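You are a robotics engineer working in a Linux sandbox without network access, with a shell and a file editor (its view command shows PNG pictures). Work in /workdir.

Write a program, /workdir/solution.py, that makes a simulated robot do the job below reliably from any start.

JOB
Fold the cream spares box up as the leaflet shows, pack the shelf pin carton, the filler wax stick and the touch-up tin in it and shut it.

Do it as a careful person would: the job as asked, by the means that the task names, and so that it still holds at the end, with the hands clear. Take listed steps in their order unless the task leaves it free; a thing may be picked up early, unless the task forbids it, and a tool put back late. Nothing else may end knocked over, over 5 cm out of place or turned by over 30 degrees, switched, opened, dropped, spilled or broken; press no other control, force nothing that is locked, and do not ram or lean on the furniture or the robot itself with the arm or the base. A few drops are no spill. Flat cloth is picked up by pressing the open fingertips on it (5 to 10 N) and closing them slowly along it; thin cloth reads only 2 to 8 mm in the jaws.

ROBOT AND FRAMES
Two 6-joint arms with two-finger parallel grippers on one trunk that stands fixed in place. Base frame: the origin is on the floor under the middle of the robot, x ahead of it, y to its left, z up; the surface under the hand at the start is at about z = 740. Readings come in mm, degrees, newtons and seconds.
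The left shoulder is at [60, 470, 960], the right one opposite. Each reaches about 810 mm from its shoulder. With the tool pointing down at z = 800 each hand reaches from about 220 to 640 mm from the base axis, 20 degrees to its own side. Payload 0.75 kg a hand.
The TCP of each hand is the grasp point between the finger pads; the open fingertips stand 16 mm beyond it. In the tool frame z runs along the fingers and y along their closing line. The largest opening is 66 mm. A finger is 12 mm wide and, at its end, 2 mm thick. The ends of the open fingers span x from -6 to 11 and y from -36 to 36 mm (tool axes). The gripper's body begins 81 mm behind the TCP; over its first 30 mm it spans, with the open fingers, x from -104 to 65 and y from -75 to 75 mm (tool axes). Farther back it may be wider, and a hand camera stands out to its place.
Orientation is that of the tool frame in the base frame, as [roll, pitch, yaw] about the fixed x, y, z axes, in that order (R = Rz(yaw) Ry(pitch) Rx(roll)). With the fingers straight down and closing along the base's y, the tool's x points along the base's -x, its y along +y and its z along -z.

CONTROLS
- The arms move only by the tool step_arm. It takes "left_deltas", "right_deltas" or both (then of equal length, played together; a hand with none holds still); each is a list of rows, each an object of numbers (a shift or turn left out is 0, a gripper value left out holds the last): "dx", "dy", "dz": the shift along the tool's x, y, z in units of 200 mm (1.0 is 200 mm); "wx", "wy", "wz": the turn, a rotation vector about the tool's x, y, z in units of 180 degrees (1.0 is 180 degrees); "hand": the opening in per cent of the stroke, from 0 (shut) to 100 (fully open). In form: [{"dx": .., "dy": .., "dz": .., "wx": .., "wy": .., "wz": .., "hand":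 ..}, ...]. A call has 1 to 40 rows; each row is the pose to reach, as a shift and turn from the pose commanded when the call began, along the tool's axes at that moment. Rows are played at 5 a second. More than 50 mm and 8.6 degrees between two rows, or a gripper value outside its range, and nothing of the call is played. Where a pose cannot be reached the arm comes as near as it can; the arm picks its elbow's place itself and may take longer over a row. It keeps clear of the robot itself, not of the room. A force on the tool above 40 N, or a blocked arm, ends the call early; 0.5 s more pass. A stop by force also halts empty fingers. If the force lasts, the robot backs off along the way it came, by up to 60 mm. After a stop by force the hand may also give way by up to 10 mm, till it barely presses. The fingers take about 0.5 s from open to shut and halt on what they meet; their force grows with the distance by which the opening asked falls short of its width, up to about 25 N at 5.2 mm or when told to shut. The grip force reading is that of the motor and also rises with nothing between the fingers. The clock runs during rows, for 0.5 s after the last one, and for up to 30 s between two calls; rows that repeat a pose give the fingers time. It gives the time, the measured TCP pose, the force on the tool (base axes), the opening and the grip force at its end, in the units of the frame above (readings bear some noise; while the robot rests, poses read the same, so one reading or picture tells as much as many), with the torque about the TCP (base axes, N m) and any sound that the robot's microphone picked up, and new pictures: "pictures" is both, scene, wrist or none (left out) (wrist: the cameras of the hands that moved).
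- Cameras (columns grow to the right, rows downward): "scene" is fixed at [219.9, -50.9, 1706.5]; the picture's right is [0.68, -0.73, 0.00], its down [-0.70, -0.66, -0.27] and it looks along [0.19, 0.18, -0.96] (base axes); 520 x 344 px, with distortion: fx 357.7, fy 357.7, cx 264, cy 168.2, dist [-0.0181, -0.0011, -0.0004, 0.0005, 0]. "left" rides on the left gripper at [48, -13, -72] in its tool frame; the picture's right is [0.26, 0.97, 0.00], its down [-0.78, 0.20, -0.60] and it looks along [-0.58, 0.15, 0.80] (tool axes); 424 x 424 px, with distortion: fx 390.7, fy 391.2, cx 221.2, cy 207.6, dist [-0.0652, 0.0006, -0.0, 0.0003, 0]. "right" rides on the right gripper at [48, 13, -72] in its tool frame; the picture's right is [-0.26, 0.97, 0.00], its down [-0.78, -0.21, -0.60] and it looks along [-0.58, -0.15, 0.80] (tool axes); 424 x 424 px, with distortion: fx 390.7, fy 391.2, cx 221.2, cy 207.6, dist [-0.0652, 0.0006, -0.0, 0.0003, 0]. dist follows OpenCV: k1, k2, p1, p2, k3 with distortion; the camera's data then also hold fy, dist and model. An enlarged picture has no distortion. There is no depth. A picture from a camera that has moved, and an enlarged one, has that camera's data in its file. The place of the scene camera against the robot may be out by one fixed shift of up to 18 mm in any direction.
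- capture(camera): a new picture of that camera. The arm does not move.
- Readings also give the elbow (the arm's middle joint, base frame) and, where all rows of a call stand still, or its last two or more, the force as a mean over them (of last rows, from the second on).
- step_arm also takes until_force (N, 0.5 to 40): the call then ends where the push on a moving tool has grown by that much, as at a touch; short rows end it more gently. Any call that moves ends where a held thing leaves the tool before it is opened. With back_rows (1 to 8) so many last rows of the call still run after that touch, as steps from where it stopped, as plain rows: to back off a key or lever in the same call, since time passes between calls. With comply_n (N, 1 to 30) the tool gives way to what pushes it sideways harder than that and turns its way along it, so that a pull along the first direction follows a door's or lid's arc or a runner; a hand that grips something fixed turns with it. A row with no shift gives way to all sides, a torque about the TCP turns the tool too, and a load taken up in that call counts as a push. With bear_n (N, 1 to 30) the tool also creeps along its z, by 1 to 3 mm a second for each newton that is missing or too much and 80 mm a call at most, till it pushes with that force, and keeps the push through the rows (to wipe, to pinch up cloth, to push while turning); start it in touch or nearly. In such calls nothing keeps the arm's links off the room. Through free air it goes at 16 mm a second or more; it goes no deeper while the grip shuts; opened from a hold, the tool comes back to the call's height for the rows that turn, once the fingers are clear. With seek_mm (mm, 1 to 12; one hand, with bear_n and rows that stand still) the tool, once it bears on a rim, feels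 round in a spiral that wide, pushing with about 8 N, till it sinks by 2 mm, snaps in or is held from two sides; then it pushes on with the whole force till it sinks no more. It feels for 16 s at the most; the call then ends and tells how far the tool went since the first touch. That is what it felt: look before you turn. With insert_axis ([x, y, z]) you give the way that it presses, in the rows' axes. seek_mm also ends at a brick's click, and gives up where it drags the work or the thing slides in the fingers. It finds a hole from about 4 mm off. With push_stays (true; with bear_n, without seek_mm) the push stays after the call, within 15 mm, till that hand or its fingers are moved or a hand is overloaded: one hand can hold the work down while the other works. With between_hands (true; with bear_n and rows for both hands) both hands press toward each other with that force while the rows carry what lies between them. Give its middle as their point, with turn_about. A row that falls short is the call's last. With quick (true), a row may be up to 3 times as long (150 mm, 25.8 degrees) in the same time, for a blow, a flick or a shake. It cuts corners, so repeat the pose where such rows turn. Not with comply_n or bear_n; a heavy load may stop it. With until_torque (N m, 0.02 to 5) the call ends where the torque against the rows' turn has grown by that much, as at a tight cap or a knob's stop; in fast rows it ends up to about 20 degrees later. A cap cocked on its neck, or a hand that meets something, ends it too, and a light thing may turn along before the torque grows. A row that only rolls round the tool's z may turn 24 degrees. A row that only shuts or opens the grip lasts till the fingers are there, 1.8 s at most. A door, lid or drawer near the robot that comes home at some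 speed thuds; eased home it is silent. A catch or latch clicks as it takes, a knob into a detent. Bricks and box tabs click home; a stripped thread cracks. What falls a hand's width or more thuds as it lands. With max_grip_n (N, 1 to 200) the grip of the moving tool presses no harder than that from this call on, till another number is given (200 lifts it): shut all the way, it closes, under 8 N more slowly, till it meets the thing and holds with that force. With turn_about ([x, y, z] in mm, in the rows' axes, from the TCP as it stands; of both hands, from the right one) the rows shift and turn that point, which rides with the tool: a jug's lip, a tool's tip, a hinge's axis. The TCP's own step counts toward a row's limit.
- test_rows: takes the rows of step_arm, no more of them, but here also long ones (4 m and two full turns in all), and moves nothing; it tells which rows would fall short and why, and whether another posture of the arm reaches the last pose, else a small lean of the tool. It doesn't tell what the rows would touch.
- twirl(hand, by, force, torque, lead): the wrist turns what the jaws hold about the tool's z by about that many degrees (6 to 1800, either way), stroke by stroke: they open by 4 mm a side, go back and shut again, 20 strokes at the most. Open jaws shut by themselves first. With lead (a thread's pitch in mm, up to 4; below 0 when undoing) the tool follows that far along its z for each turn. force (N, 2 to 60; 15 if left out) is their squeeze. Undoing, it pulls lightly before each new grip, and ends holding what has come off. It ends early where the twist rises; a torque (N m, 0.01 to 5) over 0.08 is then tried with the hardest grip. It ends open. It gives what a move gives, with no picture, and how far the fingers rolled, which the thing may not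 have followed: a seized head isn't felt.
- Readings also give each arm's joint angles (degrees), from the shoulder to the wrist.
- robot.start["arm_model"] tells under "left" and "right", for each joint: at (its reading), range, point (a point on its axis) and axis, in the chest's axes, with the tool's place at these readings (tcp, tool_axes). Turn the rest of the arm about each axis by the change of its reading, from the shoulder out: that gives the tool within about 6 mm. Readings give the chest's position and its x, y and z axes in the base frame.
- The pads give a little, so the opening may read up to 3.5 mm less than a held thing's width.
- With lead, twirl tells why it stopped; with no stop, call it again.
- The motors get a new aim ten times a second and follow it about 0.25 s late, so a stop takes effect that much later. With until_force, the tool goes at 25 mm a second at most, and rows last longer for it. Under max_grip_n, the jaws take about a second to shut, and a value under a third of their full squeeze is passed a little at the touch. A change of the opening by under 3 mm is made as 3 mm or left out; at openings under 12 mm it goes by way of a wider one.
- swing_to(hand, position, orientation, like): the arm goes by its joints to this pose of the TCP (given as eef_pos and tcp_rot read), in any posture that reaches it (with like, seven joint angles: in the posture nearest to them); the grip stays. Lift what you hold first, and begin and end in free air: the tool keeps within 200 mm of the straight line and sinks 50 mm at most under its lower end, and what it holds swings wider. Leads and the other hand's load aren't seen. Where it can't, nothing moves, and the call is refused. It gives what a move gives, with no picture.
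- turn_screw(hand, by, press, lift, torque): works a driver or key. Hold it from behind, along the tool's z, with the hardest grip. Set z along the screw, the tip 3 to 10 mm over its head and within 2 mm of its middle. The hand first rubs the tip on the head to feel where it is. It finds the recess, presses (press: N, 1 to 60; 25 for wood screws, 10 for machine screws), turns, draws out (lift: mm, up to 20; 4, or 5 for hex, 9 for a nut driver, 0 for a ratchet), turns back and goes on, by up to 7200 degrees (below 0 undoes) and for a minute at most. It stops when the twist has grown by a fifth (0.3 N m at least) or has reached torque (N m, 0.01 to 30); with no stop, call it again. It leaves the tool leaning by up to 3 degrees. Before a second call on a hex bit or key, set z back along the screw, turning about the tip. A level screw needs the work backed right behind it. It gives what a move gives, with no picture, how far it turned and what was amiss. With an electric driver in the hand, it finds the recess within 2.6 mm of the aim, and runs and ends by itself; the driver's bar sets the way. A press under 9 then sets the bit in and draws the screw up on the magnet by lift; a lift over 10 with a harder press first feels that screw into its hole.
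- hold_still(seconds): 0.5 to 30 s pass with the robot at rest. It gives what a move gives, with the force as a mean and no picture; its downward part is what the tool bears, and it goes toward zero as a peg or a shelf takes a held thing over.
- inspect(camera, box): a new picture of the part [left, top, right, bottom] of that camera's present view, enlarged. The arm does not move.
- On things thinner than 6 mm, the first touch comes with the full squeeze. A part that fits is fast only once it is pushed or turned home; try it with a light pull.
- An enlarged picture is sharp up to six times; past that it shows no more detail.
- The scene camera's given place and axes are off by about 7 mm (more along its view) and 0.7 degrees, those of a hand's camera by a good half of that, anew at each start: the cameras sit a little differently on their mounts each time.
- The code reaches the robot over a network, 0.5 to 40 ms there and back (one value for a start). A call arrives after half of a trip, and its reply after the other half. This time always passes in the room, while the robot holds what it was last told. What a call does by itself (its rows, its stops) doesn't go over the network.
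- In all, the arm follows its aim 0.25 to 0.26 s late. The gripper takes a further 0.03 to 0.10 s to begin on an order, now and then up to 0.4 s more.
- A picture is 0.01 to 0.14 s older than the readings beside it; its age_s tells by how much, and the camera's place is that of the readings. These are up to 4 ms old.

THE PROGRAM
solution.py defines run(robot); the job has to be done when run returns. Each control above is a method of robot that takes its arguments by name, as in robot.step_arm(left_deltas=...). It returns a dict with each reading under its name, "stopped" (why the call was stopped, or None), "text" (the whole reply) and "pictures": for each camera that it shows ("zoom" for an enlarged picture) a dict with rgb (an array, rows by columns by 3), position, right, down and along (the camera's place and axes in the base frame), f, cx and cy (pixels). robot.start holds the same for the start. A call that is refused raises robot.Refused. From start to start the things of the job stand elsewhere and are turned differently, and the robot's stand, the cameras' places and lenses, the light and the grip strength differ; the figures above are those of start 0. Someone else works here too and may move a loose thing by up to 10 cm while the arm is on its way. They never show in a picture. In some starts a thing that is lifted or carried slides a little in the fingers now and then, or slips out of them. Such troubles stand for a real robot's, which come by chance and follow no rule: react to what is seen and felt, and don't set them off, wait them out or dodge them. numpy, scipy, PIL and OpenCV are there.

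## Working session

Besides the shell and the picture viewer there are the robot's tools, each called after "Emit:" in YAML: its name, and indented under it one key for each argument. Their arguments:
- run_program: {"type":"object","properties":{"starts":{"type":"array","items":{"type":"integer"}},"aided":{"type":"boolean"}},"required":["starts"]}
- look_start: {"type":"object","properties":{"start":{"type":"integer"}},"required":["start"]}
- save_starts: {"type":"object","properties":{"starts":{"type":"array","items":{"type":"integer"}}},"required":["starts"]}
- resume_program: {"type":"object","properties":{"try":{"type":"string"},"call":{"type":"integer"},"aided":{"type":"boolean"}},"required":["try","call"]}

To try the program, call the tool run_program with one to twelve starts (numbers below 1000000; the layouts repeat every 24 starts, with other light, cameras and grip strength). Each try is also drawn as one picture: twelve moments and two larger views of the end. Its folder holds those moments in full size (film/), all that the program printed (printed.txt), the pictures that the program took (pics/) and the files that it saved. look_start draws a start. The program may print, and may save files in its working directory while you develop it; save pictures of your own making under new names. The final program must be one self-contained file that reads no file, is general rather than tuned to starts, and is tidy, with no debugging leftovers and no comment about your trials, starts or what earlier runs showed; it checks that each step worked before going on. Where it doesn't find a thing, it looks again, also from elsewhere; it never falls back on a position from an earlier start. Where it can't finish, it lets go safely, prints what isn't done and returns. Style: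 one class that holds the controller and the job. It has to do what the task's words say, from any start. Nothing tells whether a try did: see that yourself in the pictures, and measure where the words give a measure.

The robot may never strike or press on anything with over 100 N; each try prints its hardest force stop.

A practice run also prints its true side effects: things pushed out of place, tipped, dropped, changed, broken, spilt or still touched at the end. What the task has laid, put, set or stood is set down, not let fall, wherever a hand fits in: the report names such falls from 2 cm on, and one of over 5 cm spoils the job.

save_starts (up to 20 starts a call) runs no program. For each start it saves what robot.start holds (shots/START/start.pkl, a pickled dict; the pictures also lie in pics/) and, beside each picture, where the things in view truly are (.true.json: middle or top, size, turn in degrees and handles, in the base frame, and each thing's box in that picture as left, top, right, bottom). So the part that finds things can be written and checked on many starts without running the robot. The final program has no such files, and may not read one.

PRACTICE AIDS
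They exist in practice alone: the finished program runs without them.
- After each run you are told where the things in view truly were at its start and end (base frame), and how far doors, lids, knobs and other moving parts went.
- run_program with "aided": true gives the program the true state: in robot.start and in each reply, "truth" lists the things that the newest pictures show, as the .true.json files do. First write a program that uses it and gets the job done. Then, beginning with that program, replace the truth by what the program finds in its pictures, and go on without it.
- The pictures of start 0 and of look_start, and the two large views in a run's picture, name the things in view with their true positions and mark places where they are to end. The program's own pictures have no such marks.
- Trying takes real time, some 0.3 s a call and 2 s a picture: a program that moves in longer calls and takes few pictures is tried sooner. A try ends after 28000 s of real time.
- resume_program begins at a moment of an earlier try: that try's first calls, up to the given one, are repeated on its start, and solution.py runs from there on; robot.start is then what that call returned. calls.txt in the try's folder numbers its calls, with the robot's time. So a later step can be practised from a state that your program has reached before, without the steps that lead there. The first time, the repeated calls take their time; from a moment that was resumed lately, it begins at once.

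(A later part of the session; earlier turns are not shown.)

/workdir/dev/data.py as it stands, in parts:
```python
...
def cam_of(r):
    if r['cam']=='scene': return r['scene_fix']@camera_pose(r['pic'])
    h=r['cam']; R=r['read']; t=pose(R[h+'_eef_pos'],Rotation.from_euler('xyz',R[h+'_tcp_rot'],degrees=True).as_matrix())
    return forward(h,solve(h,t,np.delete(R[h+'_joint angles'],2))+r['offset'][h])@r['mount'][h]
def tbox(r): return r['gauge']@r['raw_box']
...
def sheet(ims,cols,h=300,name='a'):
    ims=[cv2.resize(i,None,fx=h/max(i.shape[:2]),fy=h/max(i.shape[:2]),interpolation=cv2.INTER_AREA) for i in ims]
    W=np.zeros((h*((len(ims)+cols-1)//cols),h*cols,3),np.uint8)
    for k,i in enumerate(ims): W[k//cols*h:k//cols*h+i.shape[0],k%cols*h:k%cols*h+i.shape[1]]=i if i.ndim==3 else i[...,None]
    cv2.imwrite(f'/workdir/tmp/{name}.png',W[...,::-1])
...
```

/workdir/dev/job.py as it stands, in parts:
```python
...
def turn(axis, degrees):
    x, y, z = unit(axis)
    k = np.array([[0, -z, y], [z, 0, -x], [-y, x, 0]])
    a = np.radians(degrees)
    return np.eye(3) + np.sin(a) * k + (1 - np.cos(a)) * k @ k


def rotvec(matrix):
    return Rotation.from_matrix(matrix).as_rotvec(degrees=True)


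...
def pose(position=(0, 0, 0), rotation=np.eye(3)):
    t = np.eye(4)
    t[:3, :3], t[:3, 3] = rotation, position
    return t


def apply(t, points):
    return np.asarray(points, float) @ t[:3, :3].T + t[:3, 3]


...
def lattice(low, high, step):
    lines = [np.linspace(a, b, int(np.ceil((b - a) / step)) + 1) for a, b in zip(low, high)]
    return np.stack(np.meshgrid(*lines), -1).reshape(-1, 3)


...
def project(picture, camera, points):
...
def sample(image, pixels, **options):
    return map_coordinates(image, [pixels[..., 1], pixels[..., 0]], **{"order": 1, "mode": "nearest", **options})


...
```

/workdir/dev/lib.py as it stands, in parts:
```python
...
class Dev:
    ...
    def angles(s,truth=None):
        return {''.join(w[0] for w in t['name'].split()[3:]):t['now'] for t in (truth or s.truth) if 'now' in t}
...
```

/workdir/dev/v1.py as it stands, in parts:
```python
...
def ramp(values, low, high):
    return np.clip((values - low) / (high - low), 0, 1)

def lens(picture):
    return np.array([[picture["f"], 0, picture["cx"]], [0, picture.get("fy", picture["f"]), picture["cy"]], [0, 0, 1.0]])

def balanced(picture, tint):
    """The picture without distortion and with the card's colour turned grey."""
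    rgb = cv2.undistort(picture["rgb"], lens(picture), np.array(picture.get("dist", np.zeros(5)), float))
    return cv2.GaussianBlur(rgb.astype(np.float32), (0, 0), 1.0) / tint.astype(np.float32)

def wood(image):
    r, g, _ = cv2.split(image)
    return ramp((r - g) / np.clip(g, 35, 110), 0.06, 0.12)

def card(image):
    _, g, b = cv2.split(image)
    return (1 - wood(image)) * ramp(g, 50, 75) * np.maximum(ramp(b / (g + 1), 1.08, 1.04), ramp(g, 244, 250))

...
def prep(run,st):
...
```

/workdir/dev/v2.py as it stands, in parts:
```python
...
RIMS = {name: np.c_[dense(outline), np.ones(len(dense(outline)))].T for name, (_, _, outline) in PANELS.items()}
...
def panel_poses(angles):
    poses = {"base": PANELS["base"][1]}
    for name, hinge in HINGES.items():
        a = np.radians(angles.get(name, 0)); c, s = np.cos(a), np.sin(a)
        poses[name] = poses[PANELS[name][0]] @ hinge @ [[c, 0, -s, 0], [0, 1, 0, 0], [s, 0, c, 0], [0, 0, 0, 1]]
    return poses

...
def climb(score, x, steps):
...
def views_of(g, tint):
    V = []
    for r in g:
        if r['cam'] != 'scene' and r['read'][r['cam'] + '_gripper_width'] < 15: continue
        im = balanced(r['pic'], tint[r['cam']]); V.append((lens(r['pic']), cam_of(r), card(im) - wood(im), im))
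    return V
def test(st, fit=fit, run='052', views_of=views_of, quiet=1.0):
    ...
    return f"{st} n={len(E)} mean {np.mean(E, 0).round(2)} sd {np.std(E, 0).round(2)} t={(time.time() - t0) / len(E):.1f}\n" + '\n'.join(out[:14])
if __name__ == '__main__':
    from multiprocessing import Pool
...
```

```bash
cd /workdir/dev && cat > v3.py <<'E'
from v2 import *
import os
P=dict(lam=3,cw=1.0,cut=0,er=0,cost=30,lo=.03,hi=.10,half=0); P.update(eval(os.environ.get('P','{}')))
CENTRES={n:r.mean(1) for n,r in RIMS.items()}
def sketch(matrix, camera, poses, shape):
    """A drawing of the box: 1 on the card's faces and 2 on their rims; camera and poses are in the box's frame."""
    drawing, view = np.zeros(shape, np.uint8), matrix @ inv(camera)[:3]
    for name in sorted(poses, key=lambda n: -norm(poses[n] @ CENTRES[n] - camera[:, 3])):
        frame = poses[name]
        m = view @ frame
        face = CARD / 2 * np.sign((camera[:3, 3] - frame[:3, 3]) @ frame[:3, 2]) * m[:, 2:3]
        points = m @ RIMS[name]
        if points[2].max() > 10:
            back, front = [(16 * p[:2] / np.maximum(p[2], 10)).T.astype(np.int32) for p in (points - face, points + face)]
            if P['cut']==1: cv2.fillPoly(drawing, [cv2.convexHull(np.vstack([back,front]))], 0, cv2.LINE_8, 4)
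            if P['cut']==2: cv2.polylines(drawing, [back], True, 2, 1, cv2.LINE_8, 4)
            cv2.fillPoly(drawing, [front], 1, cv2.LINE_8, 4)
            cv2.polylines(drawing, [front], True, 2, 1, cv2.LINE_8, 4)
    return drawing
def contours(image):
    level = np.log(image[..., 1] + 40)
    slope = cv2.magnitude(cv2.Sobel(level, -1, 1, 0), cv2.Sobel(level, -1, 0, 1)) / 8
    return (slope / (cv2.dilate(slope, np.ones((5, 5))) + P['lo'])) ** 2

def views_of(g, tint):
    V = []
    for r in g:
        if r['cam'] != 'scene' and r['read'][r['cam'] + '_gripper_width'] < 15: continue
        im = balanced(r['pic'], tint[r['cam']]); e=P['cw']*card(im) - wood(im)
        if P['er']: e=cv2.erode(e,np.ones((3,3)))
        V.append((lens(r['pic']), cam_of(r), e, P['lam']*contours(im)+P['half']*e))
    return V
def fit(views, box, angles, names):
    free = [n for n in angles if "top" not in n]
    cost = np.r_[1, 1, 1, [0.5 if n in names else P['cost'] for n in free]]
    def state(x):
        a={**angles, **{n: angles[n] + d for n, d in zip(free, x[3:])}}; a['lid']=min(a['lid'],92)
        return box @ pose((x[0], x[1], 0), turn(Z, x[2] / 2.5)), a
    def score(x):
        b, a = state(x); poses = panel_poses(a); ib = inv(b)
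        total = -cost @ abs(x)
        for matrix, camera, faces, rims in views:
            d = sketch(matrix, ib @ camera, poses, faces.shape)
            for k,e in((1,faces),(2,rims)):
                m=d&k; total += cv2.mean(e, m)[0] * cv2.countNonZero(m)
        return total
    x = np.zeros(3 + len(free))
    for _ in range(2):
        for n in names:
            way = np.eye(len(x))[3 + free.index(n)]
            x = max([x + way * (a - angles[n] - x @ way) for a in range(-24, 130, 3)] + [x], key=score)
        x[:3] = climb(lambda y: score(np.r_[y, x[3:]]), x[:3], (8, 4, 2))[0]
    return state(climb(score, x, (4, 2, 1, 0.5))[0])
def t3(st): return test(st,fit,views_of=views_of)
if __name__ == '__main__':
    from multiprocessing import Pool
    cv2.setNumThreads(1)
    for o in Pool(2).map(t3, eval(sys.argv[1]), 1): print(o if len(sys.argv)<3 else o.split('\n')[0]+f" bad={len(o.split(chr(10)))-1}")
E
export OMP_NUM_THREADS=1; python3 v3.py '[5,9,14,20]'; for p in 'dict(cut=1)' 'dict(cut=2)' 'dict(er=1)' 'dict(lam=6)' 'dict(lam=6,cw=.6)' 'dict(lam=6,cw=.6,cost=12)'; do echo $p; P=$p python3 v3.py '[5,9,14,20]' q; done
```

```text
5 n=40 mean [-0.17  0.12 -0.06] sd [0.69 0.71 0.17] t=0.8
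  9 is_bent [-1.2 -0.   0.1] RBE=102/90
  17 is_bent [ 0.1  0.2 -0. ] LFE=-6/102*
  24 fold_side [ 0.2  1.4 -0.2] LFE=102/90 LBE=103/90
  29 is_square [-0.7 -3.3 -0.4] RT=75/89 RI=105/91
  34 is_bent [ 0.1  1.7 -0.1] 
  38 is_bent [-2.5 -0.  -0.2] LID=92/87*
9 n=41 mean [ 0.25  0.14 -0.05] sd [0.73 0.93 0.21] t=0.7
  5 is_bent [ 1.1  0.1 -0.1] LBE=107/103*
  9 crease_back_wall [ 2.  -0.1  0. ] 
  10 is_bent [ 0.5  0.1 -0.2] RBE=103/90
  18 is_bent [ 0.3  0.  -0.2] LFE=-4/102*
  19 crease_front_ear [ 1.8 -0.  -0.1] 
  20 is_bent [0.2 0.  0.1] RFE=92/97*
  22 raise_flap [-0.8  1.7  0.3] 
  25 fold_side [ 1.   1.4 -0.6] LFE=102/90 LBE=103/90
  30 is_square [ 0.3 -3.7 -0.2] RT=74/87 RI=105/93
  34 holding_front_wall [-0.5  1.7 -0. ] 
  35 is_bent [0.1 2.  0.3] 
  37 is_bent [-0.1  1.5  0.2] 
  40 is_bent [-0.2  1.1  0. ] TUCK=99/88
14 n=40 mean [0.32 0.22 0.  ] sd [0.71 1.08 0.26] t=0.8
  5 is_bent [ 0.5  0.3 -0.3] LBE=107/103*
  6 raise_flap [1.6 0.2 0.3] 
  8 is_bent [ 0.6 -0.5  0. ] RBE=96/103*
  10 is_bent [ 0.5 -0.   0.1] RBE=103/90
  18 is_bent [0.  0.4 0.1] LFE=-2/101*
  20 is_bent [ 0.3  0.3 -0.1] RFE=-2/99*
  25 fold_side [ 0.9  3.  -0.8] LFE=101/90 LBE=103/90
  26 raise_flap [ 1.8 -1.5  1.1] 
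  29 fold_side [-0.9 -4.4 -0.2] 
  34 is_bent [0.  1.2 0.3] LW=102/91*
  36 is_bent [ 0.6  1.6 -0.1] RW=83/92*
  37 shut_lid [1.2 1.7 0.1] 
  38 is_bent [ 1.8  1.1 -0.2] 
  39 is_bent [ 2.1  1.9 -0. ] 
20 n=42 mean [-0.19 -0.01  0.07] sd [0.57 0.43 0.14] t=0.7
  8 is_bent [-0.4 -0.   0.1] RBE=106/103*
  24 roll_side [ 1.6 -0.3  0.4] 
  25 fold_side [ 0.3 -0.4  0.2] LFE=101/90 LBE=103/90
  40 is_bent [-0.5  0.   0. ] LID=91/87*
dict(cut=1)
5 n=40 mean [-0.04 -0.05 -0.03] sd [0.7  0.98 0.28] t=1.0 bad=8
9 n=41 mean [ 0.22  0.14 -0.1 ] sd [0.75 1.28 0.29] t=1.0 bad=13
14 n=40 mean [ 0.25  0.23 -0.01] sd [0.6  1.25 0.35] t=1.0 bad=10
20 n=42 mean [-0.2  -0.01  0.1 ] sd [0.46 0.4  0.13] t=0.9 bad=2
dict(cut=2)
5 n=40 mean [-0.09  0.15 -0.08] sd [0.51 1.03 0.18] t=0.9 bad=9
9 n=41 mean [ 0.18  0.06 -0.08] sd [0.68 1.23 0.32] t=0.9 bad=10
14 n=40 mean [0.33 0.01 0.03] sd [0.53 1.23 0.28] t=1.1 bad=9
20 n=42 mean [-0.17  0.    0.08] sd [0.41 0.44 0.14] t=1.0 bad=3
dict(er=1)
5 n=40 mean [-0.19  0.12 -0.03] sd [0.63 0.71 0.14] t=1.0 bad=7
9 n=41 mean [ 0.18 -0.01 -0.1 ] sd [0.65 1.12 0.25] t=1.0 bad=10
14 n=40 mean [ 0.39  0.14 -0.05] sd [0.6  1.32 0.27] t=1.0 bad=14
20 n=42 mean [-0.05 -0.03  0.11] sd [0.46 0.63 0.13] t=1.0 bad=8
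dict(lam=6)
5 n=40 mean [-0.22  0.09 -0.05] sd [0.61 0.76 0.15] t=1.0 bad=7
9 n=41 mean [ 0.27  0.13 -0.08] sd [0.69 1.16 0.27] t=1.0 bad=11
14 n=40 mean [ 0.35  0.42 -0.03] sd [0.64 1.18 0.26] t=1.1 bad=13
20 n=42 mean [-0.19 -0.01  0.1 ] sd [0.53 0.44 0.13] t=1.0 bad=4
dict(lam=6,cw=.6)
5 n=40 mean [-0.19  0.08 -0.03] sd [0.6  0.79 0.25] t=1.2 bad=7
9 n=41 mean [ 0.24 -0.02 -0.06] sd [0.64 0.93 0.2 ] t=1.1 bad=11
14 n=40 mean [ 0.32  0.37 -0.02] sd [0.63 1.12 0.21] t=1.1 bad=14
20 n=42 mean [-0.16  0.04  0.06] sd [0.47 0.55 0.19] t=1.0 bad=5
dict(lam=6,cw=.6,cost=12)
5 n=40 mean [-0.19  0.09 -0.02] sd [0.75 0.79 0.31] t=1.3 bad=9
9 n=41 mean [ 0.24  0.02 -0.08] sd [0.56 1.03 0.19] t=1.1 bad=9
14 n=40 mean [ 0.37  0.37 -0.03] sd [0.67 1.14 0.22] t=1.1 bad=14
20 n=42 mean [-0.16  0.05  0.07] sd [0.52 0.55 0.16] t=1.1 bad=7
```

```bash
cd /workdir/dev && cat > show.py <<'E'
from v3 import *
def crop(im,c,h): c=np.clip(c.astype(int),h,np.array(im.shape[1::-1])-h); return im[c[1]-h:c[1]+h,c[0]-h:c[0]+h]
ims=[]
for st,i,p,h in ((14,18,(-100,-40,30),70),(14,29,(0,0,50),130),(9,35,(0,20,80),150)):
    G,L,tint,q=prep('052',st)
    for r,(m,c,f,e) in zip(L[i],views_of(L[i],tint)):
        k=3; at=project(r['pic'],c,apply(tbox(r),p))
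        u=cv2.undistort(r['pic']['rgb'],m,np.array(r['pic'].get('dist',np.zeros(5)),float))
        u=cv2.resize(u,None,fx=k,fy=k,interpolation=cv2.INTER_CUBIC); M=np.array([[k,0,1],[0,k,1],[0,0,1]])@m
        d=sketch(M,inv(tbox(r))@c,panel_poses(r['known']),u.shape[:2]); u=(255*(u/255)**.7).astype(np.uint8); u[d==2]=(0,255,0)
        ims+=[crop(u,at*k,h*k),cv2.resize(crop((e*85).astype(np.uint8),at,h),None,fx=3,fy=3)]
sheet(ims,6,330)
E
python3 show.py
```

```text
(no output)
```

View /workdir/tmp/a.png

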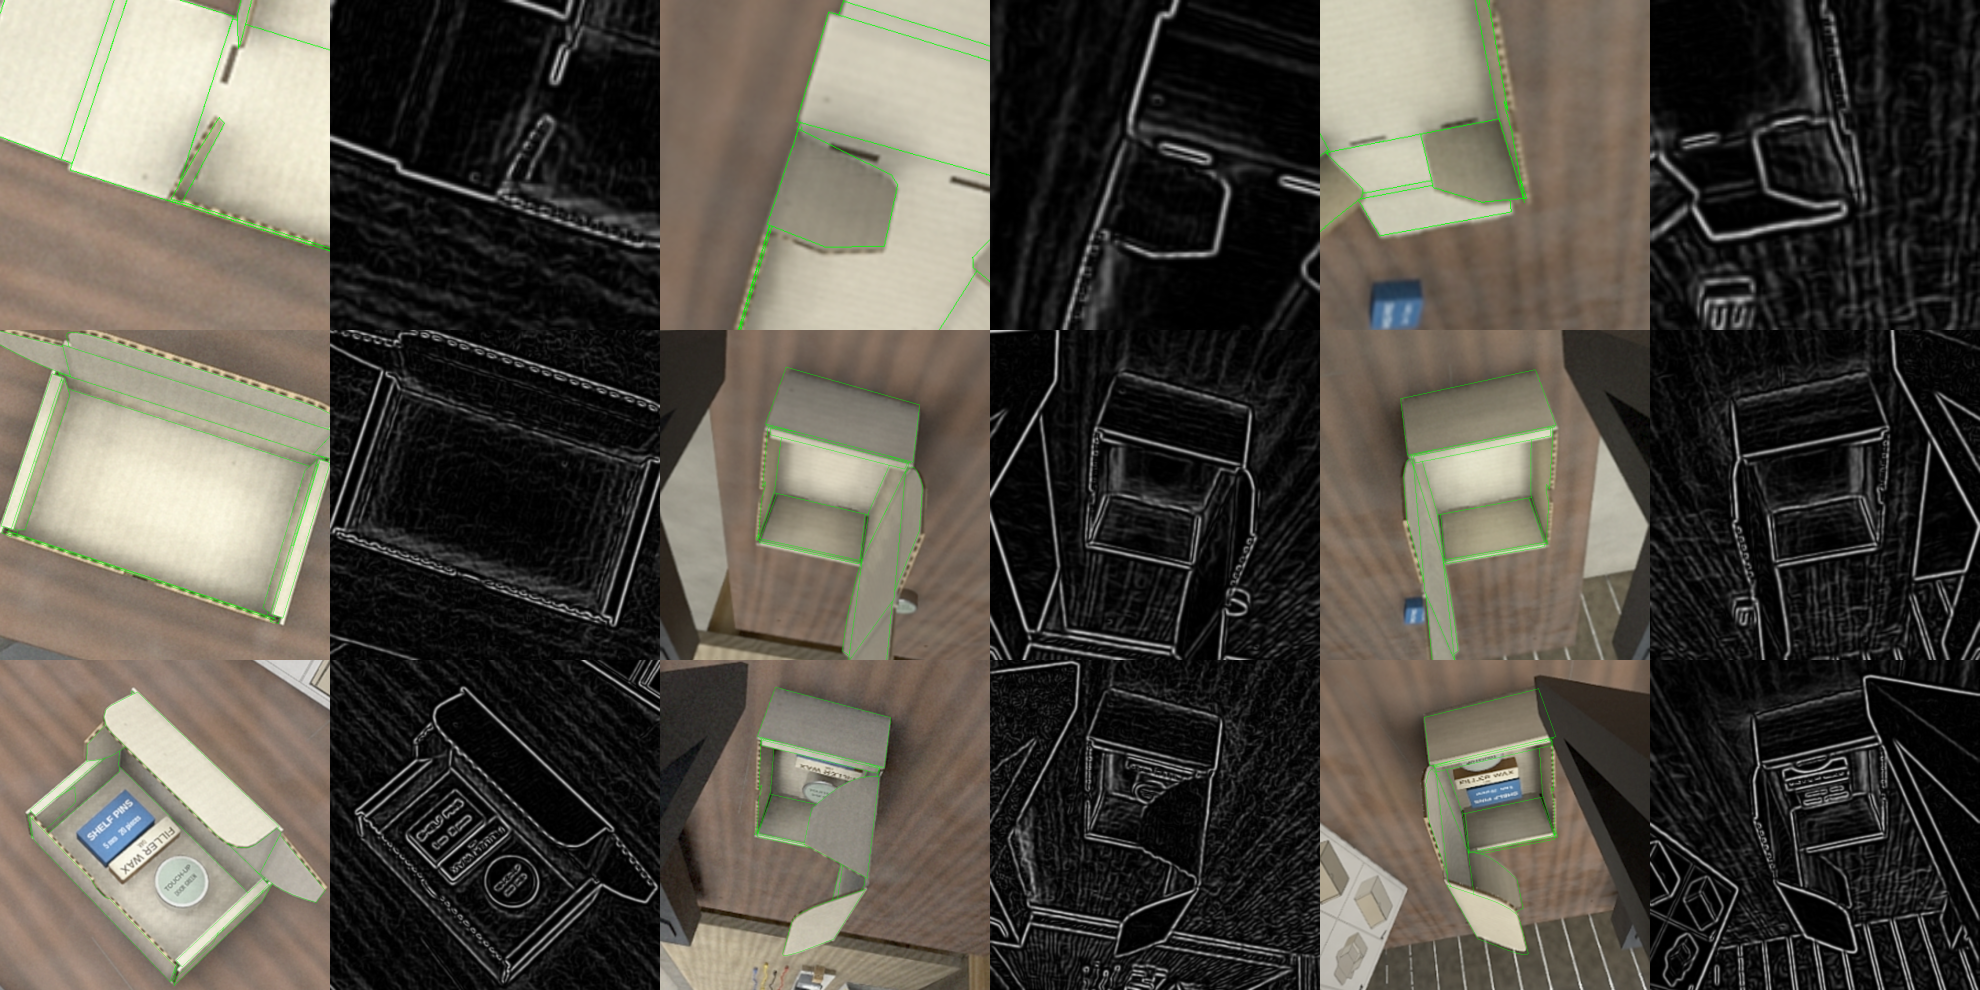

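```bash
cd /workdir/dev && cat > v4.py <<'E'
from v3 import *
from itertools import combinations
def climb(score, x, steps):
    """Pattern search for the highest score, along single parameters and pairs of them."""
    singles = list(np.eye(len(x)))
    pairs = [a + sign * b for a, b in combinations(singles, 2) for sign in (1, -1)]
    best = score(x)
    for step in steps:
        for ways in (singles, pairs, singles):
            for way in ways:
                for sign in (1, -1):
                    while (value := score(x + sign * step * way)) > best:
                        best, x = value, x + sign * step * way
    return x, best
def fit(views, box, angles, names):
    free = list(dict.fromkeys([*names, "back wall", "front wall", "lid"]))
    cost = np.r_[1, 1, 1, [0.2 if n in names else P['cost'] for n in free]]
    gear = [1/3 if n=="back wall" else 1/2 if n=="lid" or "outer" in n else 1 for n in free]
    def state(x):
        a={**angles, **{n: angles[n] + d for n, d in zip(free, x[3:]*gear)}}; a['lid']=min(a['lid'],92)
        return box @ pose((x[0], x[1], 0), turn(Z, x[2] / 2.5)), a
    def score(x):
        b, a = state(x); poses = panel_poses(a); ib = inv(b)
        total = -cost @ abs(x)
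        for matrix, camera, faces, rims in views:
            d = sketch(matrix, ib @ camera, poses, faces.shape)
            for k,e in((1,faces),(2,rims)):
                m=d&k; total += cv2.mean(e, m)[0] * cv2.countNonZero(m)
        return total
    x = np.zeros(3 + len(free))
    for steps in ((4,2),(2,1,.5)):
        for i,n in enumerate(names):
            way = np.eye(len(x))[3 + i]
            x = max([x + way * ((a - angles[n])/gear[i] - x @ way) for a in np.arange(-24, 130, 2*gear[i])] + [x], key=score)
        x = climb(score, x, steps)[0]
    return state(x)
def test(st, run='052', quiet=1.0):
    G, L, tint, q = prep(run, st); t0 = time.time(); E = []; out = []; a=dict(L[0][0]['angles']); D=np.eye(4)
    for i, g in enumerate(L):
        r = g[0]; K=r['known']
        if r['raw_box'][2, 2] < .99 or i >= {0: 21, 2: 26, 19: 22}.get(st if run == '052' else -1, 999): break
        names = list(r['tag'][2])
        if 'front wall' in names and r['where'] == 'is_bent': a.update({'left front ear':-11, 'right front ear':-11})
        if K['back wall']>20: a['right back ear']=90
        if K['back wall']>70: a['back wall']=max(a['back wall'],86)
        for h in SIDE:
            if names==[h+' outer wall']: names+=[h+' inner wall']
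            if K[h+' wall top']>60: a.update({n:v for n,v in TRAY.items() if n.startswith(h) or n=='front wall'})
        if names==['lid']: a['tuck flap']=88
        b, a = fit(views_of(g, tint), r['box']@D, a, names)
        D = inv(tbox(r)) @ b; e = np.r_[D[:2, 3], rotvec(D[:3, :3])[2]]; E.append(e); D=pose((*e[:2],0),turn(Z,e[2]))
        bad = [f"{SHORT[n]}={a[n]:.0f}/{K[n]:.0f}" + '*' * (n in names) for n in a if abs(a[n] - K[n]) > (4.5 if n in names or n in('lid','front wall', 'back wall') else 20) * quiet]
        if bad or abs(e[:2]).max() > 1.9 * quiet or abs(e[2]) > .8 * quiet: out.append(f"  {i} {r['where'].split('/')[-1]} {e.round(1)} {' '.join(bad)}")
    return f"{st} n={len(E)} mean {np.mean(E, 0).round(2)} sd {np.std(E, 0).round(2)} t={(time.time() - t0) / len(E):.1f}\n" + '\n'.join(out[:14])
if __name__ == '__main__':
    from multiprocessing import Pool
    cv2.setNumThreads(1)
    for o in Pool(2).map(test, eval(sys.argv[1]), 1): print(o if len(sys.argv)<3 else o.split('\n')[0]+f" bad={len(o.strip().split(chr(10)))-1}")
E
export OMP_NUM_THREADS=1; P='dict(lam=6,cw=.6,cost=8)' python3 v4.py '[5,9,14,20]'; for p in 'dict(lam=6,cw=.6,cost=8,cut=2)' 'dict(lam=10,cw=.6,cost=8)' 'dict(lam=6,cw=.6,cost=8,cut=1)'; do echo $p; P=$p python3 v4.py '[5,9,14,20]' q; done
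```

```text
5 n=40 mean [-0.32  0.08 -0.03] sd [0.77 0.31 0.14] t=1.5
  16 crease_front_ear [-0.7  0.4 -0.1] LID=9/-0
  17 is_bent [-0.1  0.1  0.1] LID=9/-0
  18 crease_front_ear [ 0.2  0.5 -0.1] LID=5/-0
  19 is_bent [-0.3  0.2  0.1] LID=7/-0 RFE=2/99*
  20 is_square [ 0.2 -0.3  0. ] RFE=2/99
  21 raise_flap [-0.4 -0.3 -0.3] RFE=2/98
  22 raise_flap [-0.4  0.2 -0.1] LI=24/17* RFE=2/98
  23 roll_side [-0.2 -0.1 -0.1] RFE=2/98
  24 fold_side [-0.   0.3  0.1] RFE=2/98
  25 raise_flap [ 1.  -0.4  0.2] RFE=2/98
  26 raise_flap [ 0.7 -0.3  0.2] RFE=2/98
  27 roll_side [ 0.7 -0.3  0.2] RFE=2/98
  30 is_bent [-2.1  0.6  0.1] 
  37 shut_lid [-1.6  0.  -0.1] BW=95/90 LID=-8/-0
9 n=41 mean [ 0.03  0.15 -0.13] sd [0.67 0.41 0.12] t=1.5
  18 is_bent [-0.3 -0.2 -0.2] LFE=2/102*
  19 crease_front_ear [ 2.  -0.3  0.1] LFE=2/102
  20 is_bent [ 0.2 -0.2  0. ] LFE=2/102
  21 is_square [ 0.3 -0.  -0.4] LFE=2/102
  22 raise_flap [-0.5  0.2 -0.3] LFE=2/102
  23 raise_flap [-0.7  0.7 -0.3] LFE=2/102 LI=16/9*
  24 roll_side [ 0.1 -0.1  0.1] FW=97/86 LFE=2/102 LI=18/9*
  28 roll_side [-2.4 -0.2 -0.3] RI=12/17*
  30 is_square [-0.2  0.3 -0.2] FW=101/89
14 n=40 mean [ 0.17  0.31 -0.  ] sd [0.79 0.45 0.17] t=1.5
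  2 is_square [ 0.3  0.2 -0.1] FW=6/-0
  3 raise_flap [-0.9  0.4 -0.2] FW=6/-0
  4 raise_flap [-0.9  0.4 -0. ] FW=6/-0
  5 is_bent [ 0.   0.2 -0.3] FW=6/-0 LBE=108/103*
  6 raise_flap [ 0.1  0.9 -0. ] FW=6/-0
  7 raise_flap [ 0.1  0.9 -0. ] FW=6/-0
  8 is_bent [ 0.7 -0.1 -0. ] FW=6/-0
  10 is_bent [ 0.2 -0.1  0. ] FW=6/0
  18 is_bent [-0.1  0.3  0. ] LFE=-2/101*
  19 crease_front_ear [ 0.3 -0.  -0.1] LFE=-2/101
  20 is_bent [-0.4  0.3  0. ] LFE=-2/101 RFE=89/99*
  21 is_square [ 0.4 -0.2  0.1] LFE=-2/101
  22 raise_flap [0.5 0.3 0.1] LFE=-2/101
  23 raise_flap [ 0.5 -0.2  0.1] LFE=-2/101
20 n=42 mean [-0.25 -0.01  0.07] sd [0.43 0.36 0.14] t=1.5
  18 is_bent [-0.6  0.   0.2] LFE=-2/101*
  19 crease_front_ear [-0.6  0.4 -0.1] LFE=-2/101
  20 is_bent [-0.7 -0.5  0. ] LFE=-2/101
  21 is_square [-0.2 -0.1 -0. ] LFE=-2/101
  22 raise_flap [-0.7  0.1  0.2] LFE=-2/101
  23 raise_flap [-0.2  0.6  0.2] LFE=-2/101
  24 roll_side [ 0.4 -0.2  0.2] LFE=-2/101
dict(lam=6,cw=.6,cost=8,cut=2)
5 n=40 mean [-0.13  0.22 -0.05] sd [0.49 0.24 0.15] t=1.5 bad=9
9 n=41 mean [ 0.12  0.1  -0.11] sd [0.68 0.44 0.12] t=1.5 bad=7
14 n=40 mean [0.27 0.18 0.01] sd [0.35 0.5  0.21] t=1.5 bad=14
20 n=42 mean [-0.22  0.09  0.11] sd [0.46 0.46 0.12] t=1.5 bad=2
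dict(lam=10,cw=.6,cost=8)
5 n=40 mean [-0.35  0.11 -0.03] sd [0.81 0.31 0.13] t=1.3 bad=14
9 n=41 mean [-0.01  0.12 -0.14] sd [0.73 0.51 0.14] t=1.4 bad=6
14 n=40 mean [ 0.25  0.32 -0.01] sd [0.73 0.52 0.14] t=1.4 bad=14
20 n=42 mean [-0.24 -0.05  0.06] sd [0.47 0.36 0.16] t=1.4 bad=2
dict(lam=6,cw=.6,cost=8,cut=1)
5 n=40 mean [-0.34  0.14 -0.04] sd [0.73 0.29 0.14] t=1.6 bad=10
9 n=41 mean [ 0.04  0.16 -0.12] sd [0.68 0.39 0.1 ] t=1.6 bad=6
14 n=40 mean [0.17 0.3  0.  ] sd [0.51 0.39 0.16] t=1.6 bad=14
20 n=42 mean [-0.24  0.    0.1 ] sd [0.43 0.43 0.17] t=1.6 bad=8
```

```bash
cd /workdir/dev && python3 - <<'E'
s=open('v3.py').read()
s=s.replace("half=0);","half=0,th=1,lab=2,nms=0,base=0);")
s=s.replace("cv2.polylines(drawing, [back], True, 2, 1,","cv2.polylines(drawing, [back], True, 2, P['th'],").replace("cv2.polylines(drawing, [front], True, 2, 1,","cv2.polylines(drawing, [front], True, P['lab'], P['th'],")
s=s.replace("    return (slope / (cv2","""    if P['nms']:
        dx,dy=[(1000*cv2.Sobel(level,-1,*o)).astype(np.int16) for o in((1,0),(0,1))]
        return (cv2.Canny(dx,dy,1,1,L2gradient=True)>0)*ramp(slope,.01,.05)-P['base']
    return (slope / (cv2""")
open('v3.py','w').write(s)
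s=open('v4.py').read()
s=s.replace("        if bad or","        a.update({n:K[n] for n in names if abs(a[n]-K[n])>20})\n        if bad or")
open('v4.py','w').write(s)
E
export OMP_NUM_THREADS=1; for p in 'dict(lam=8,cw=.6,cost=10,cut=2,nms=1,th=2,lab=3)' 'dict(lam=8,cw=.6,cost=10,cut=2,nms=1,th=2,lab=2)' 'dict(lam=8,cw=.6,cost=10,cut=0,nms=1,th=2,lab=3)'; do echo $p; P=$p python3 v4.py '[5,9,14,20]' ; done
```

```text
dict(lam=8,cw=.6,cost=10,cut=2,nms=1,th=2,lab=3)
5 n=40 mean [-0.12  0.31 -0.02] sd [0.54 0.47 0.16] t=1.7
  5 raise_flap [ 0.7  0.2 -0. ] FW=6/0
  18 crease_front_ear [ 0.2  1.  -0.3] LID=8/-0
9 n=41 mean [ 0.26  0.04 -0.1 ] sd [0.61 0.36 0.12] t=1.7
  9 crease_back_wall [ 0.5 -0.3 -0.1] FW=-6/0
  19 crease_front_ear [ 1.5  0.2 -0.1] LID=5/-0
  23 raise_flap [-1.2  0.7 -0.1] LI=18/9*
  24 roll_side [ 0.5 -0.1  0.1] LI=23/9*
  39 is_bent [-0.5  0.1  0.1] LID=92/77*
14 n=40 mean [ 0.22  0.52 -0.05] sd [0.63 0.54 0.19] t=1.9
  2 is_square [ 0.7  0.2 -0.1] LID=-5/0
  23 raise_flap [-0.   1.4 -0.1] LI=15/10*
  24 roll_side [ 0.2  0.4 -0.2] LI=21/11*
  27 raise_flap [0.2 0.6 0. ] RI=20/11*
  28 roll_side [0.2 0.4 0. ] RI=20/11*
20 n=42 mean [-0.16 -0.07  0.11] sd [0.6  0.47 0.15] t=1.8
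  3 raise_flap [-0.2 -0.5  0.1] FW=8/-0
  4 raise_flap [0.4 0.5 0.2] FW=7/-0
  17 crease_front_ear [-2.2 -0.6  0.2] 
  23 raise_flap [-0.7 -0.3  0.2] LI=18/13*
dict(lam=8,cw=.6,cost=10,cut=2,nms=1,th=2,lab=2)
5 n=40 mean [-0.04  0.12 -0.01] sd [0.58 0.38 0.17] t=1.8
  13 raise_flap [ 0.5 -0.1 -0.3] LID=8/-0
  14 crease_front_wall [0.2 0.9 0.1] LID=7/-0
  15 is_bent [-0.8 -0.1 -0. ] LID=7/-0
  16 crease_front_ear [-1.2 -0.5 -0.3] LID=5/-0
  17 is_bent [-0.1  0.1  0.1] LID=4/-0
  18 crease_front_ear [ 0.2  0.5 -0.1] LID=5/-0
  19 is_bent [-0.3  0.2  0.1] LID=5/-0
9 n=41 mean [ 0.16  0.21 -0.08] sd [0.72 0.88 0.15] t=1.9
  1 is_square [1.  0.1 0. ] FW=-5/-0
  9 crease_back_wall [ 0.5 -0.3 -0.1] FW=-6/0
  19 crease_front_ear [ 1.5 -0.3 -0.1] LID=6/-0
  20 is_bent [ 0.7 -0.2  0. ] RFE=90/97*
  23 raise_flap [-1.2  0.7 -0.1] LI=18/9*
  24 roll_side [0.  0.4 0.1] LI=20/9*
  25 fold_side [ 0.6  5.3 -0.3] FW=82/86 BW=88/82 LID=-6/0
  28 roll_side [-0.9  0.4  0.1] RI=11/17*
  39 is_bent [-0.9  0.1  0.3] LID=91/77*
14 n=40 mean [ 0.16  0.38 -0.02] sd [0.53 0.49 0.17] t=1.9
  3 raise_flap [-0.5  1.   0. ] FW=6/-0
  4 raise_flap [-0.5  0.9  0.2] FW=6/-0
  6 raise_flap [ 0.1  0.4 -0. ] FW=6/-0
  7 raise_flap [ 0.1  0.9 -0. ] FW=7/-0
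  8 is_bent [ 1.2 -0.1 -0. ] FW=5/-0
  23 raise_flap [-0.5  0.9  0.1] BW=37/33
  24 roll_side [ 0.2 -0.1 -0.2] LI=21/11*
  27 raise_flap [-0.3  0.6  0. ] RI=17/11*
  28 roll_side [-0.3  0.4 -0.2] RI=21/11*
  30 is_bent [0.5 0.8 0.1] LID=-8/-1
  31 holding_front_wall [ 0.8 -0.   0. ] LID=-7/-1
20 n=42 mean [-0.19 -0.02  0.06] sd [0.71 0.48 0.14] t=1.8
  4 raise_flap [-0.2  0.5  0.2] FW=6/-0
  17 crease_front_ear [-2.2 -0.5  0.2] 
  23 raise_flap [-0.7  0.2  0.2] LI=18/13*
dict(lam=8,cw=.6,cost=10,cut=0,nms=1,th=2,lab=3)
5 n=40 mean [-0.37  0.22 -0.02] sd [0.75 0.45 0.17] t=1.6
  11 raise_flap [1.3 0.2 0.1] LID=5/-0
  12 raise_flap [ 0.8 -0.6 -0.1] LID=6/-0
  13 raise_flap [ 0.5  0.4 -0.1] LID=5/-0
  14 crease_front_wall [0.2 0.9 0.1] LID=4/-0
  16 crease_front_ear [-0.7 -0.  -0.1] LID=8/-0
  22 raise_flap [ 0.1  0.2 -0.3] LI=22/17*
  29 is_square [-0.9  0.5 -0.1] FW=106/89
9 n=41 mean [-0.    0.1  -0.09] sd [0.73 0.74 0.13] t=1.6
  4 raise_flap [-0.6  0.3 -0.2] FW=-6/-0
  9 crease_back_wall [ 0.5 -0.3 -0.1] FW=-7/0
  10 is_bent [-0.   0.3 -0.1] FW=-5/0
  20 is_bent [ 0.2 -0.2  0. ] RFE=92/97*
  23 raise_flap [-1.2  0.2 -0.1] LI=18/9*
  24 roll_side [-1.   0.4 -0.1] LI=18/9*
  28 roll_side [-1.9 -0.7 -0.1] 
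  36 holding_front_wall [-0.2  4.  -0.1] 
  39 is_bent [-0.9  0.1  0.3] LID=83/77*
14 n=40 mean [ 0.46  0.38 -0.03] sd [0.91 0.52 0.2 ] t=1.6
  3 raise_flap [-0.9  0.5 -0.2] FW=6/-0
  4 raise_flap [-0.4  0.9  0.2] FW=6/-0
  5 is_bent [ 1.   0.3 -0.1] LBE=108/103*
  10 is_bent [ 0.7 -0.1  0. ] FW=5/0
  24 roll_side [ 0.2  0.4 -0. ] LO=56/51*
  27 raise_flap [0.2 0.7 0. ] FW=94/88 RI=16/11*
  28 roll_side [0.2 0.5 0. ] FW=99/88 RI=22/11*
  30 is_bent [2.  0.4 0.1] 
  31 holding_front_wall [2.2 1.1 0.2] 
  33 holding_front_wall [2.2 1.4 0.2] 
  36 is_bent [1.7 0.7 0. ] RW=85/92*
20 n=42 mean [-0.4  -0.03  0.1 ] sd [0.72 0.4  0.16] t=1.5
  6 raise_flap [ 0.8 -0.6  0.1] FW=-10/-0
  7 raise_flap [0.8 0.4 0.1] FW=-6/-0
  19 crease_front_ear [-2.1  1.3 -0.3] 
```

```bash
cd /workdir/dev && sed -i 's/^P=dict(.*half=0,th=1,lab=2,nms=0,base=0);/P=dict(lam=8,cw=.6,cost=10,cut=2,nms=1,th=2,lab=3,er=0,lo=.03,half=0,base=0);/' v3.py && sed -i 's/free = list(dict.fromkeys(\[\*names, "back wall", "front wall", "lid"\]))/free = list(dict.fromkeys([*names]+[n for n in ("back wall", "front wall") if angles[n]>20]+["lid"]*int(angles["back wall"]>70)))/' v4.py && export OMP_NUM_THREADS=1 && python3 v4.py '[1,0,2,19]'; cat > show.py <<'E'
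from v4 import *
def crop(im,c,h): c=np.clip(c.astype(int),h,np.array(im.shape[1::-1])-h); return im[c[1]-h:c[1]+h,c[0]-h:c[0]+h]
ims=[]
for st,i,p,h in eval(sys.argv[1]):
    G,L,tint,q=prep('052',st); print({SHORT[k]:round(v) for k,v in L[i][0]['known'].items()})
    for r,(m,c,f,e) in zip(L[i],views_of(L[i],tint)):
        k=2; at=project(r['pic'],c,apply(tbox(r),p))
        u=cv2.undistort(r['pic']['rgb'],m,np.array(r['pic'].get('dist',np.zeros(5)),float))
        u=cv2.resize(u,None,fx=k,fy=k,interpolation=cv2.INTER_CUBIC); M=np.array([[k,0,.5],[0,k,.5],[0,0,1]])@m
        d=sketch(m,inv(tbox(r))@c,panel_poses(r['known']),f.shape[:2]); u=(255*(u/255)**.7).astype(np.uint8)
        v=np.dstack([60+60*f+e*16,60+60*f+(d&2)*50,60+60*f]).astype(np.uint8)
        ims+=[crop(u,at*k,h*k),cv2.resize(crop(v,at,h),None,fx=2,fy=2)]
sheet(ims,4,400)
E
python3 show.py '[(9,39,(0,0,40),130)]'
```

```text
1 n=52 mean [ 0.49 -0.05 -0.13] sd [0.72 0.94 0.21] t=1.3
  20 is_bent [ 1.2 -1.2 -0.1] FW=14/1*
  21 raise_flap [ 1.  -0.2  0. ] FW=14/1
  33 roll_side [ 0.3 -0.2  0. ] FW=92/84
  38 fold_side [ 0.3  0.1 -0.2] RT=90/69
  39 roll_side [ 0.2 -0.8 -0.4] RT=90/70 RI=88/108*
  46 is_bent [ 0.5  2.2 -0.7] LW=102/91*
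  47 holding_front_wall [ 0.7  2.2 -0.3] 
  50 is_bent [ 0.7 -0.1  0.1] LID=90/83*
0 n=21 mean [ 0.21  0.22 -0.04] sd [0.55 0.35 0.13] t=1.0

2 n=26 mean [-0.35 -0.15  0.06] sd [1.06 0.48 0.16] t=1.1
  17 crease_front_ear [-2.3 -0.6  0.1] 
  25 fold_side [ 1.8  1.  -0.4] BW=85/46 LT=0/42 LI=22/61
19 n=22 mean [-0.45  0.76 -0.2 ] sd [1.32 0.73 0.64] t=1.1
  21 is_square [-4.9  3.6 -3.1] FW=94/86 BW=1/33
{'RBE': 90, 'RO': 90, 'BW': 91, 'RT': 90, 'RW': 92, 'RI': 90, 'LID': 77, 'LBE': 90, 'LW': 91, 'LI': 93, 'LT': 86, 'TUCK': 100, 'LO': 90, 'LFE': 90, 'FW': 90, 'RFE': 90}
```

View /workdir/tmp/a.png

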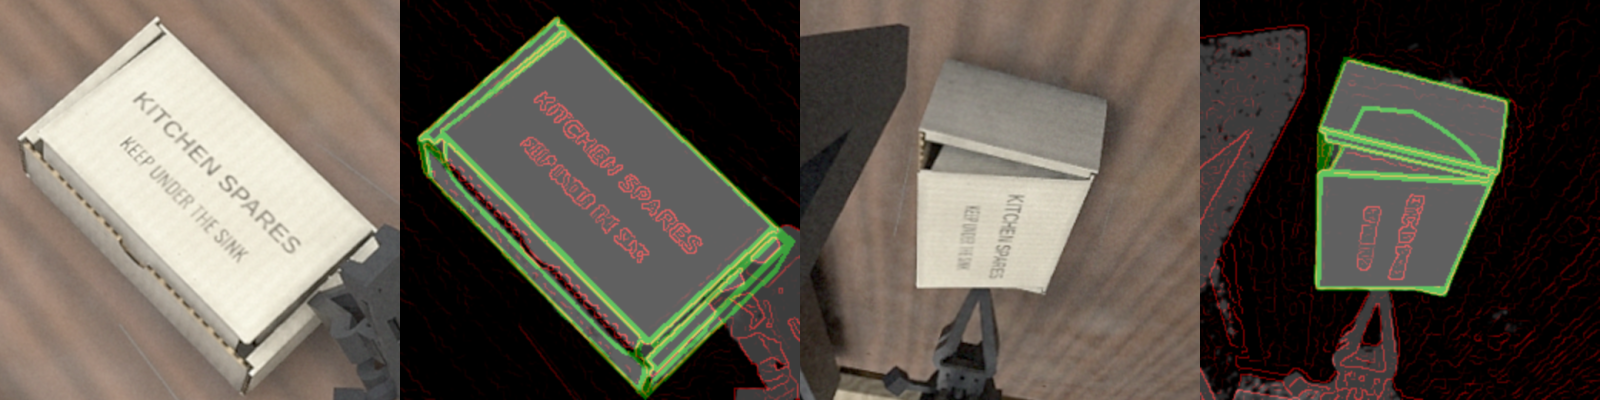

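```bash
cd /workdir/dev && python3 - <<'E'
from v4 import *
np.set_printoptions(precision=2,suppress=True,linewidth=200)
ims=[]
for st in (1,5,9,14,20):
    G,L,tint,q=prep('052',st); seen=set(); o=[]
    for t,g in G.items():
        if t[0]=='sight' and t[2] not in seen:
            r=g[0]; seen.add(t[2]); ims.append(r['pic']['rgb'][::-1,::-1])
            x=r['items'][t[2]]; F=r['gauge']@pose((*x['centre'][:2],x['foot_top_z'][0]),turn(Z,x['yaw'])); s=THINGS[t[2]][0]
            im=balanced(r['pic'],tint[r['cam']]); p=dict(r['pic']); p.pop('dist')
            px=project(p,cam_of(r),apply(F,lattice(s*vec(-.35,-.35,1),s*vec(.35,.35,1),2))); c=np.stack([sample(im[...,i],px) for i in range(3)],1)
            o.append(f"{t[2][-5:]} {np.median(c/c[:,1:2],0)[[0,2]]} g={np.percentile(c[:,1],(10,50,90)).round()}")
    print(st,*o)
    r=[g for t,g in G.items() if t[0]=='find'][-1]; ims.append(r[0]['pic']['rgb']); ims.append(r[1]['pic']['rgb'])
sheet(ims[:20],5,330)
E
```

```text
1 arton [0.53 1.79] g=[ 95. 102. 173.] stick [0.99 1.  ] g=[ 89. 152. 161.] p tin [0.88 1.02] g=[117. 152. 163.]
5 arton [0.54 1.76] g=[ 99. 108. 178.] stick [0.98 1.  ] g=[114. 187. 211.] p tin [0.88 1.02] g=[132. 177. 189.]
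9 arton [0.55 1.78] g=[ 89.  96. 165.] stick [0.98 0.99] g=[ 68. 147. 167.] p tin [0.87 1.02] g=[ 97. 137. 145.]
14 arton [0.59 1.77] g=[ 83.  91. 160.] p tin [0.86 1.01] g=[ 89. 118. 144.] stick [0.99 0.99] g=[ 74. 137. 151.]
20 arton [0.55 1.81] g=[ 72.  78. 136.] p tin [0.89 1.03] g=[143. 179. 193.] stick [0.97 1.02] g=[119. 206. 215.]
```

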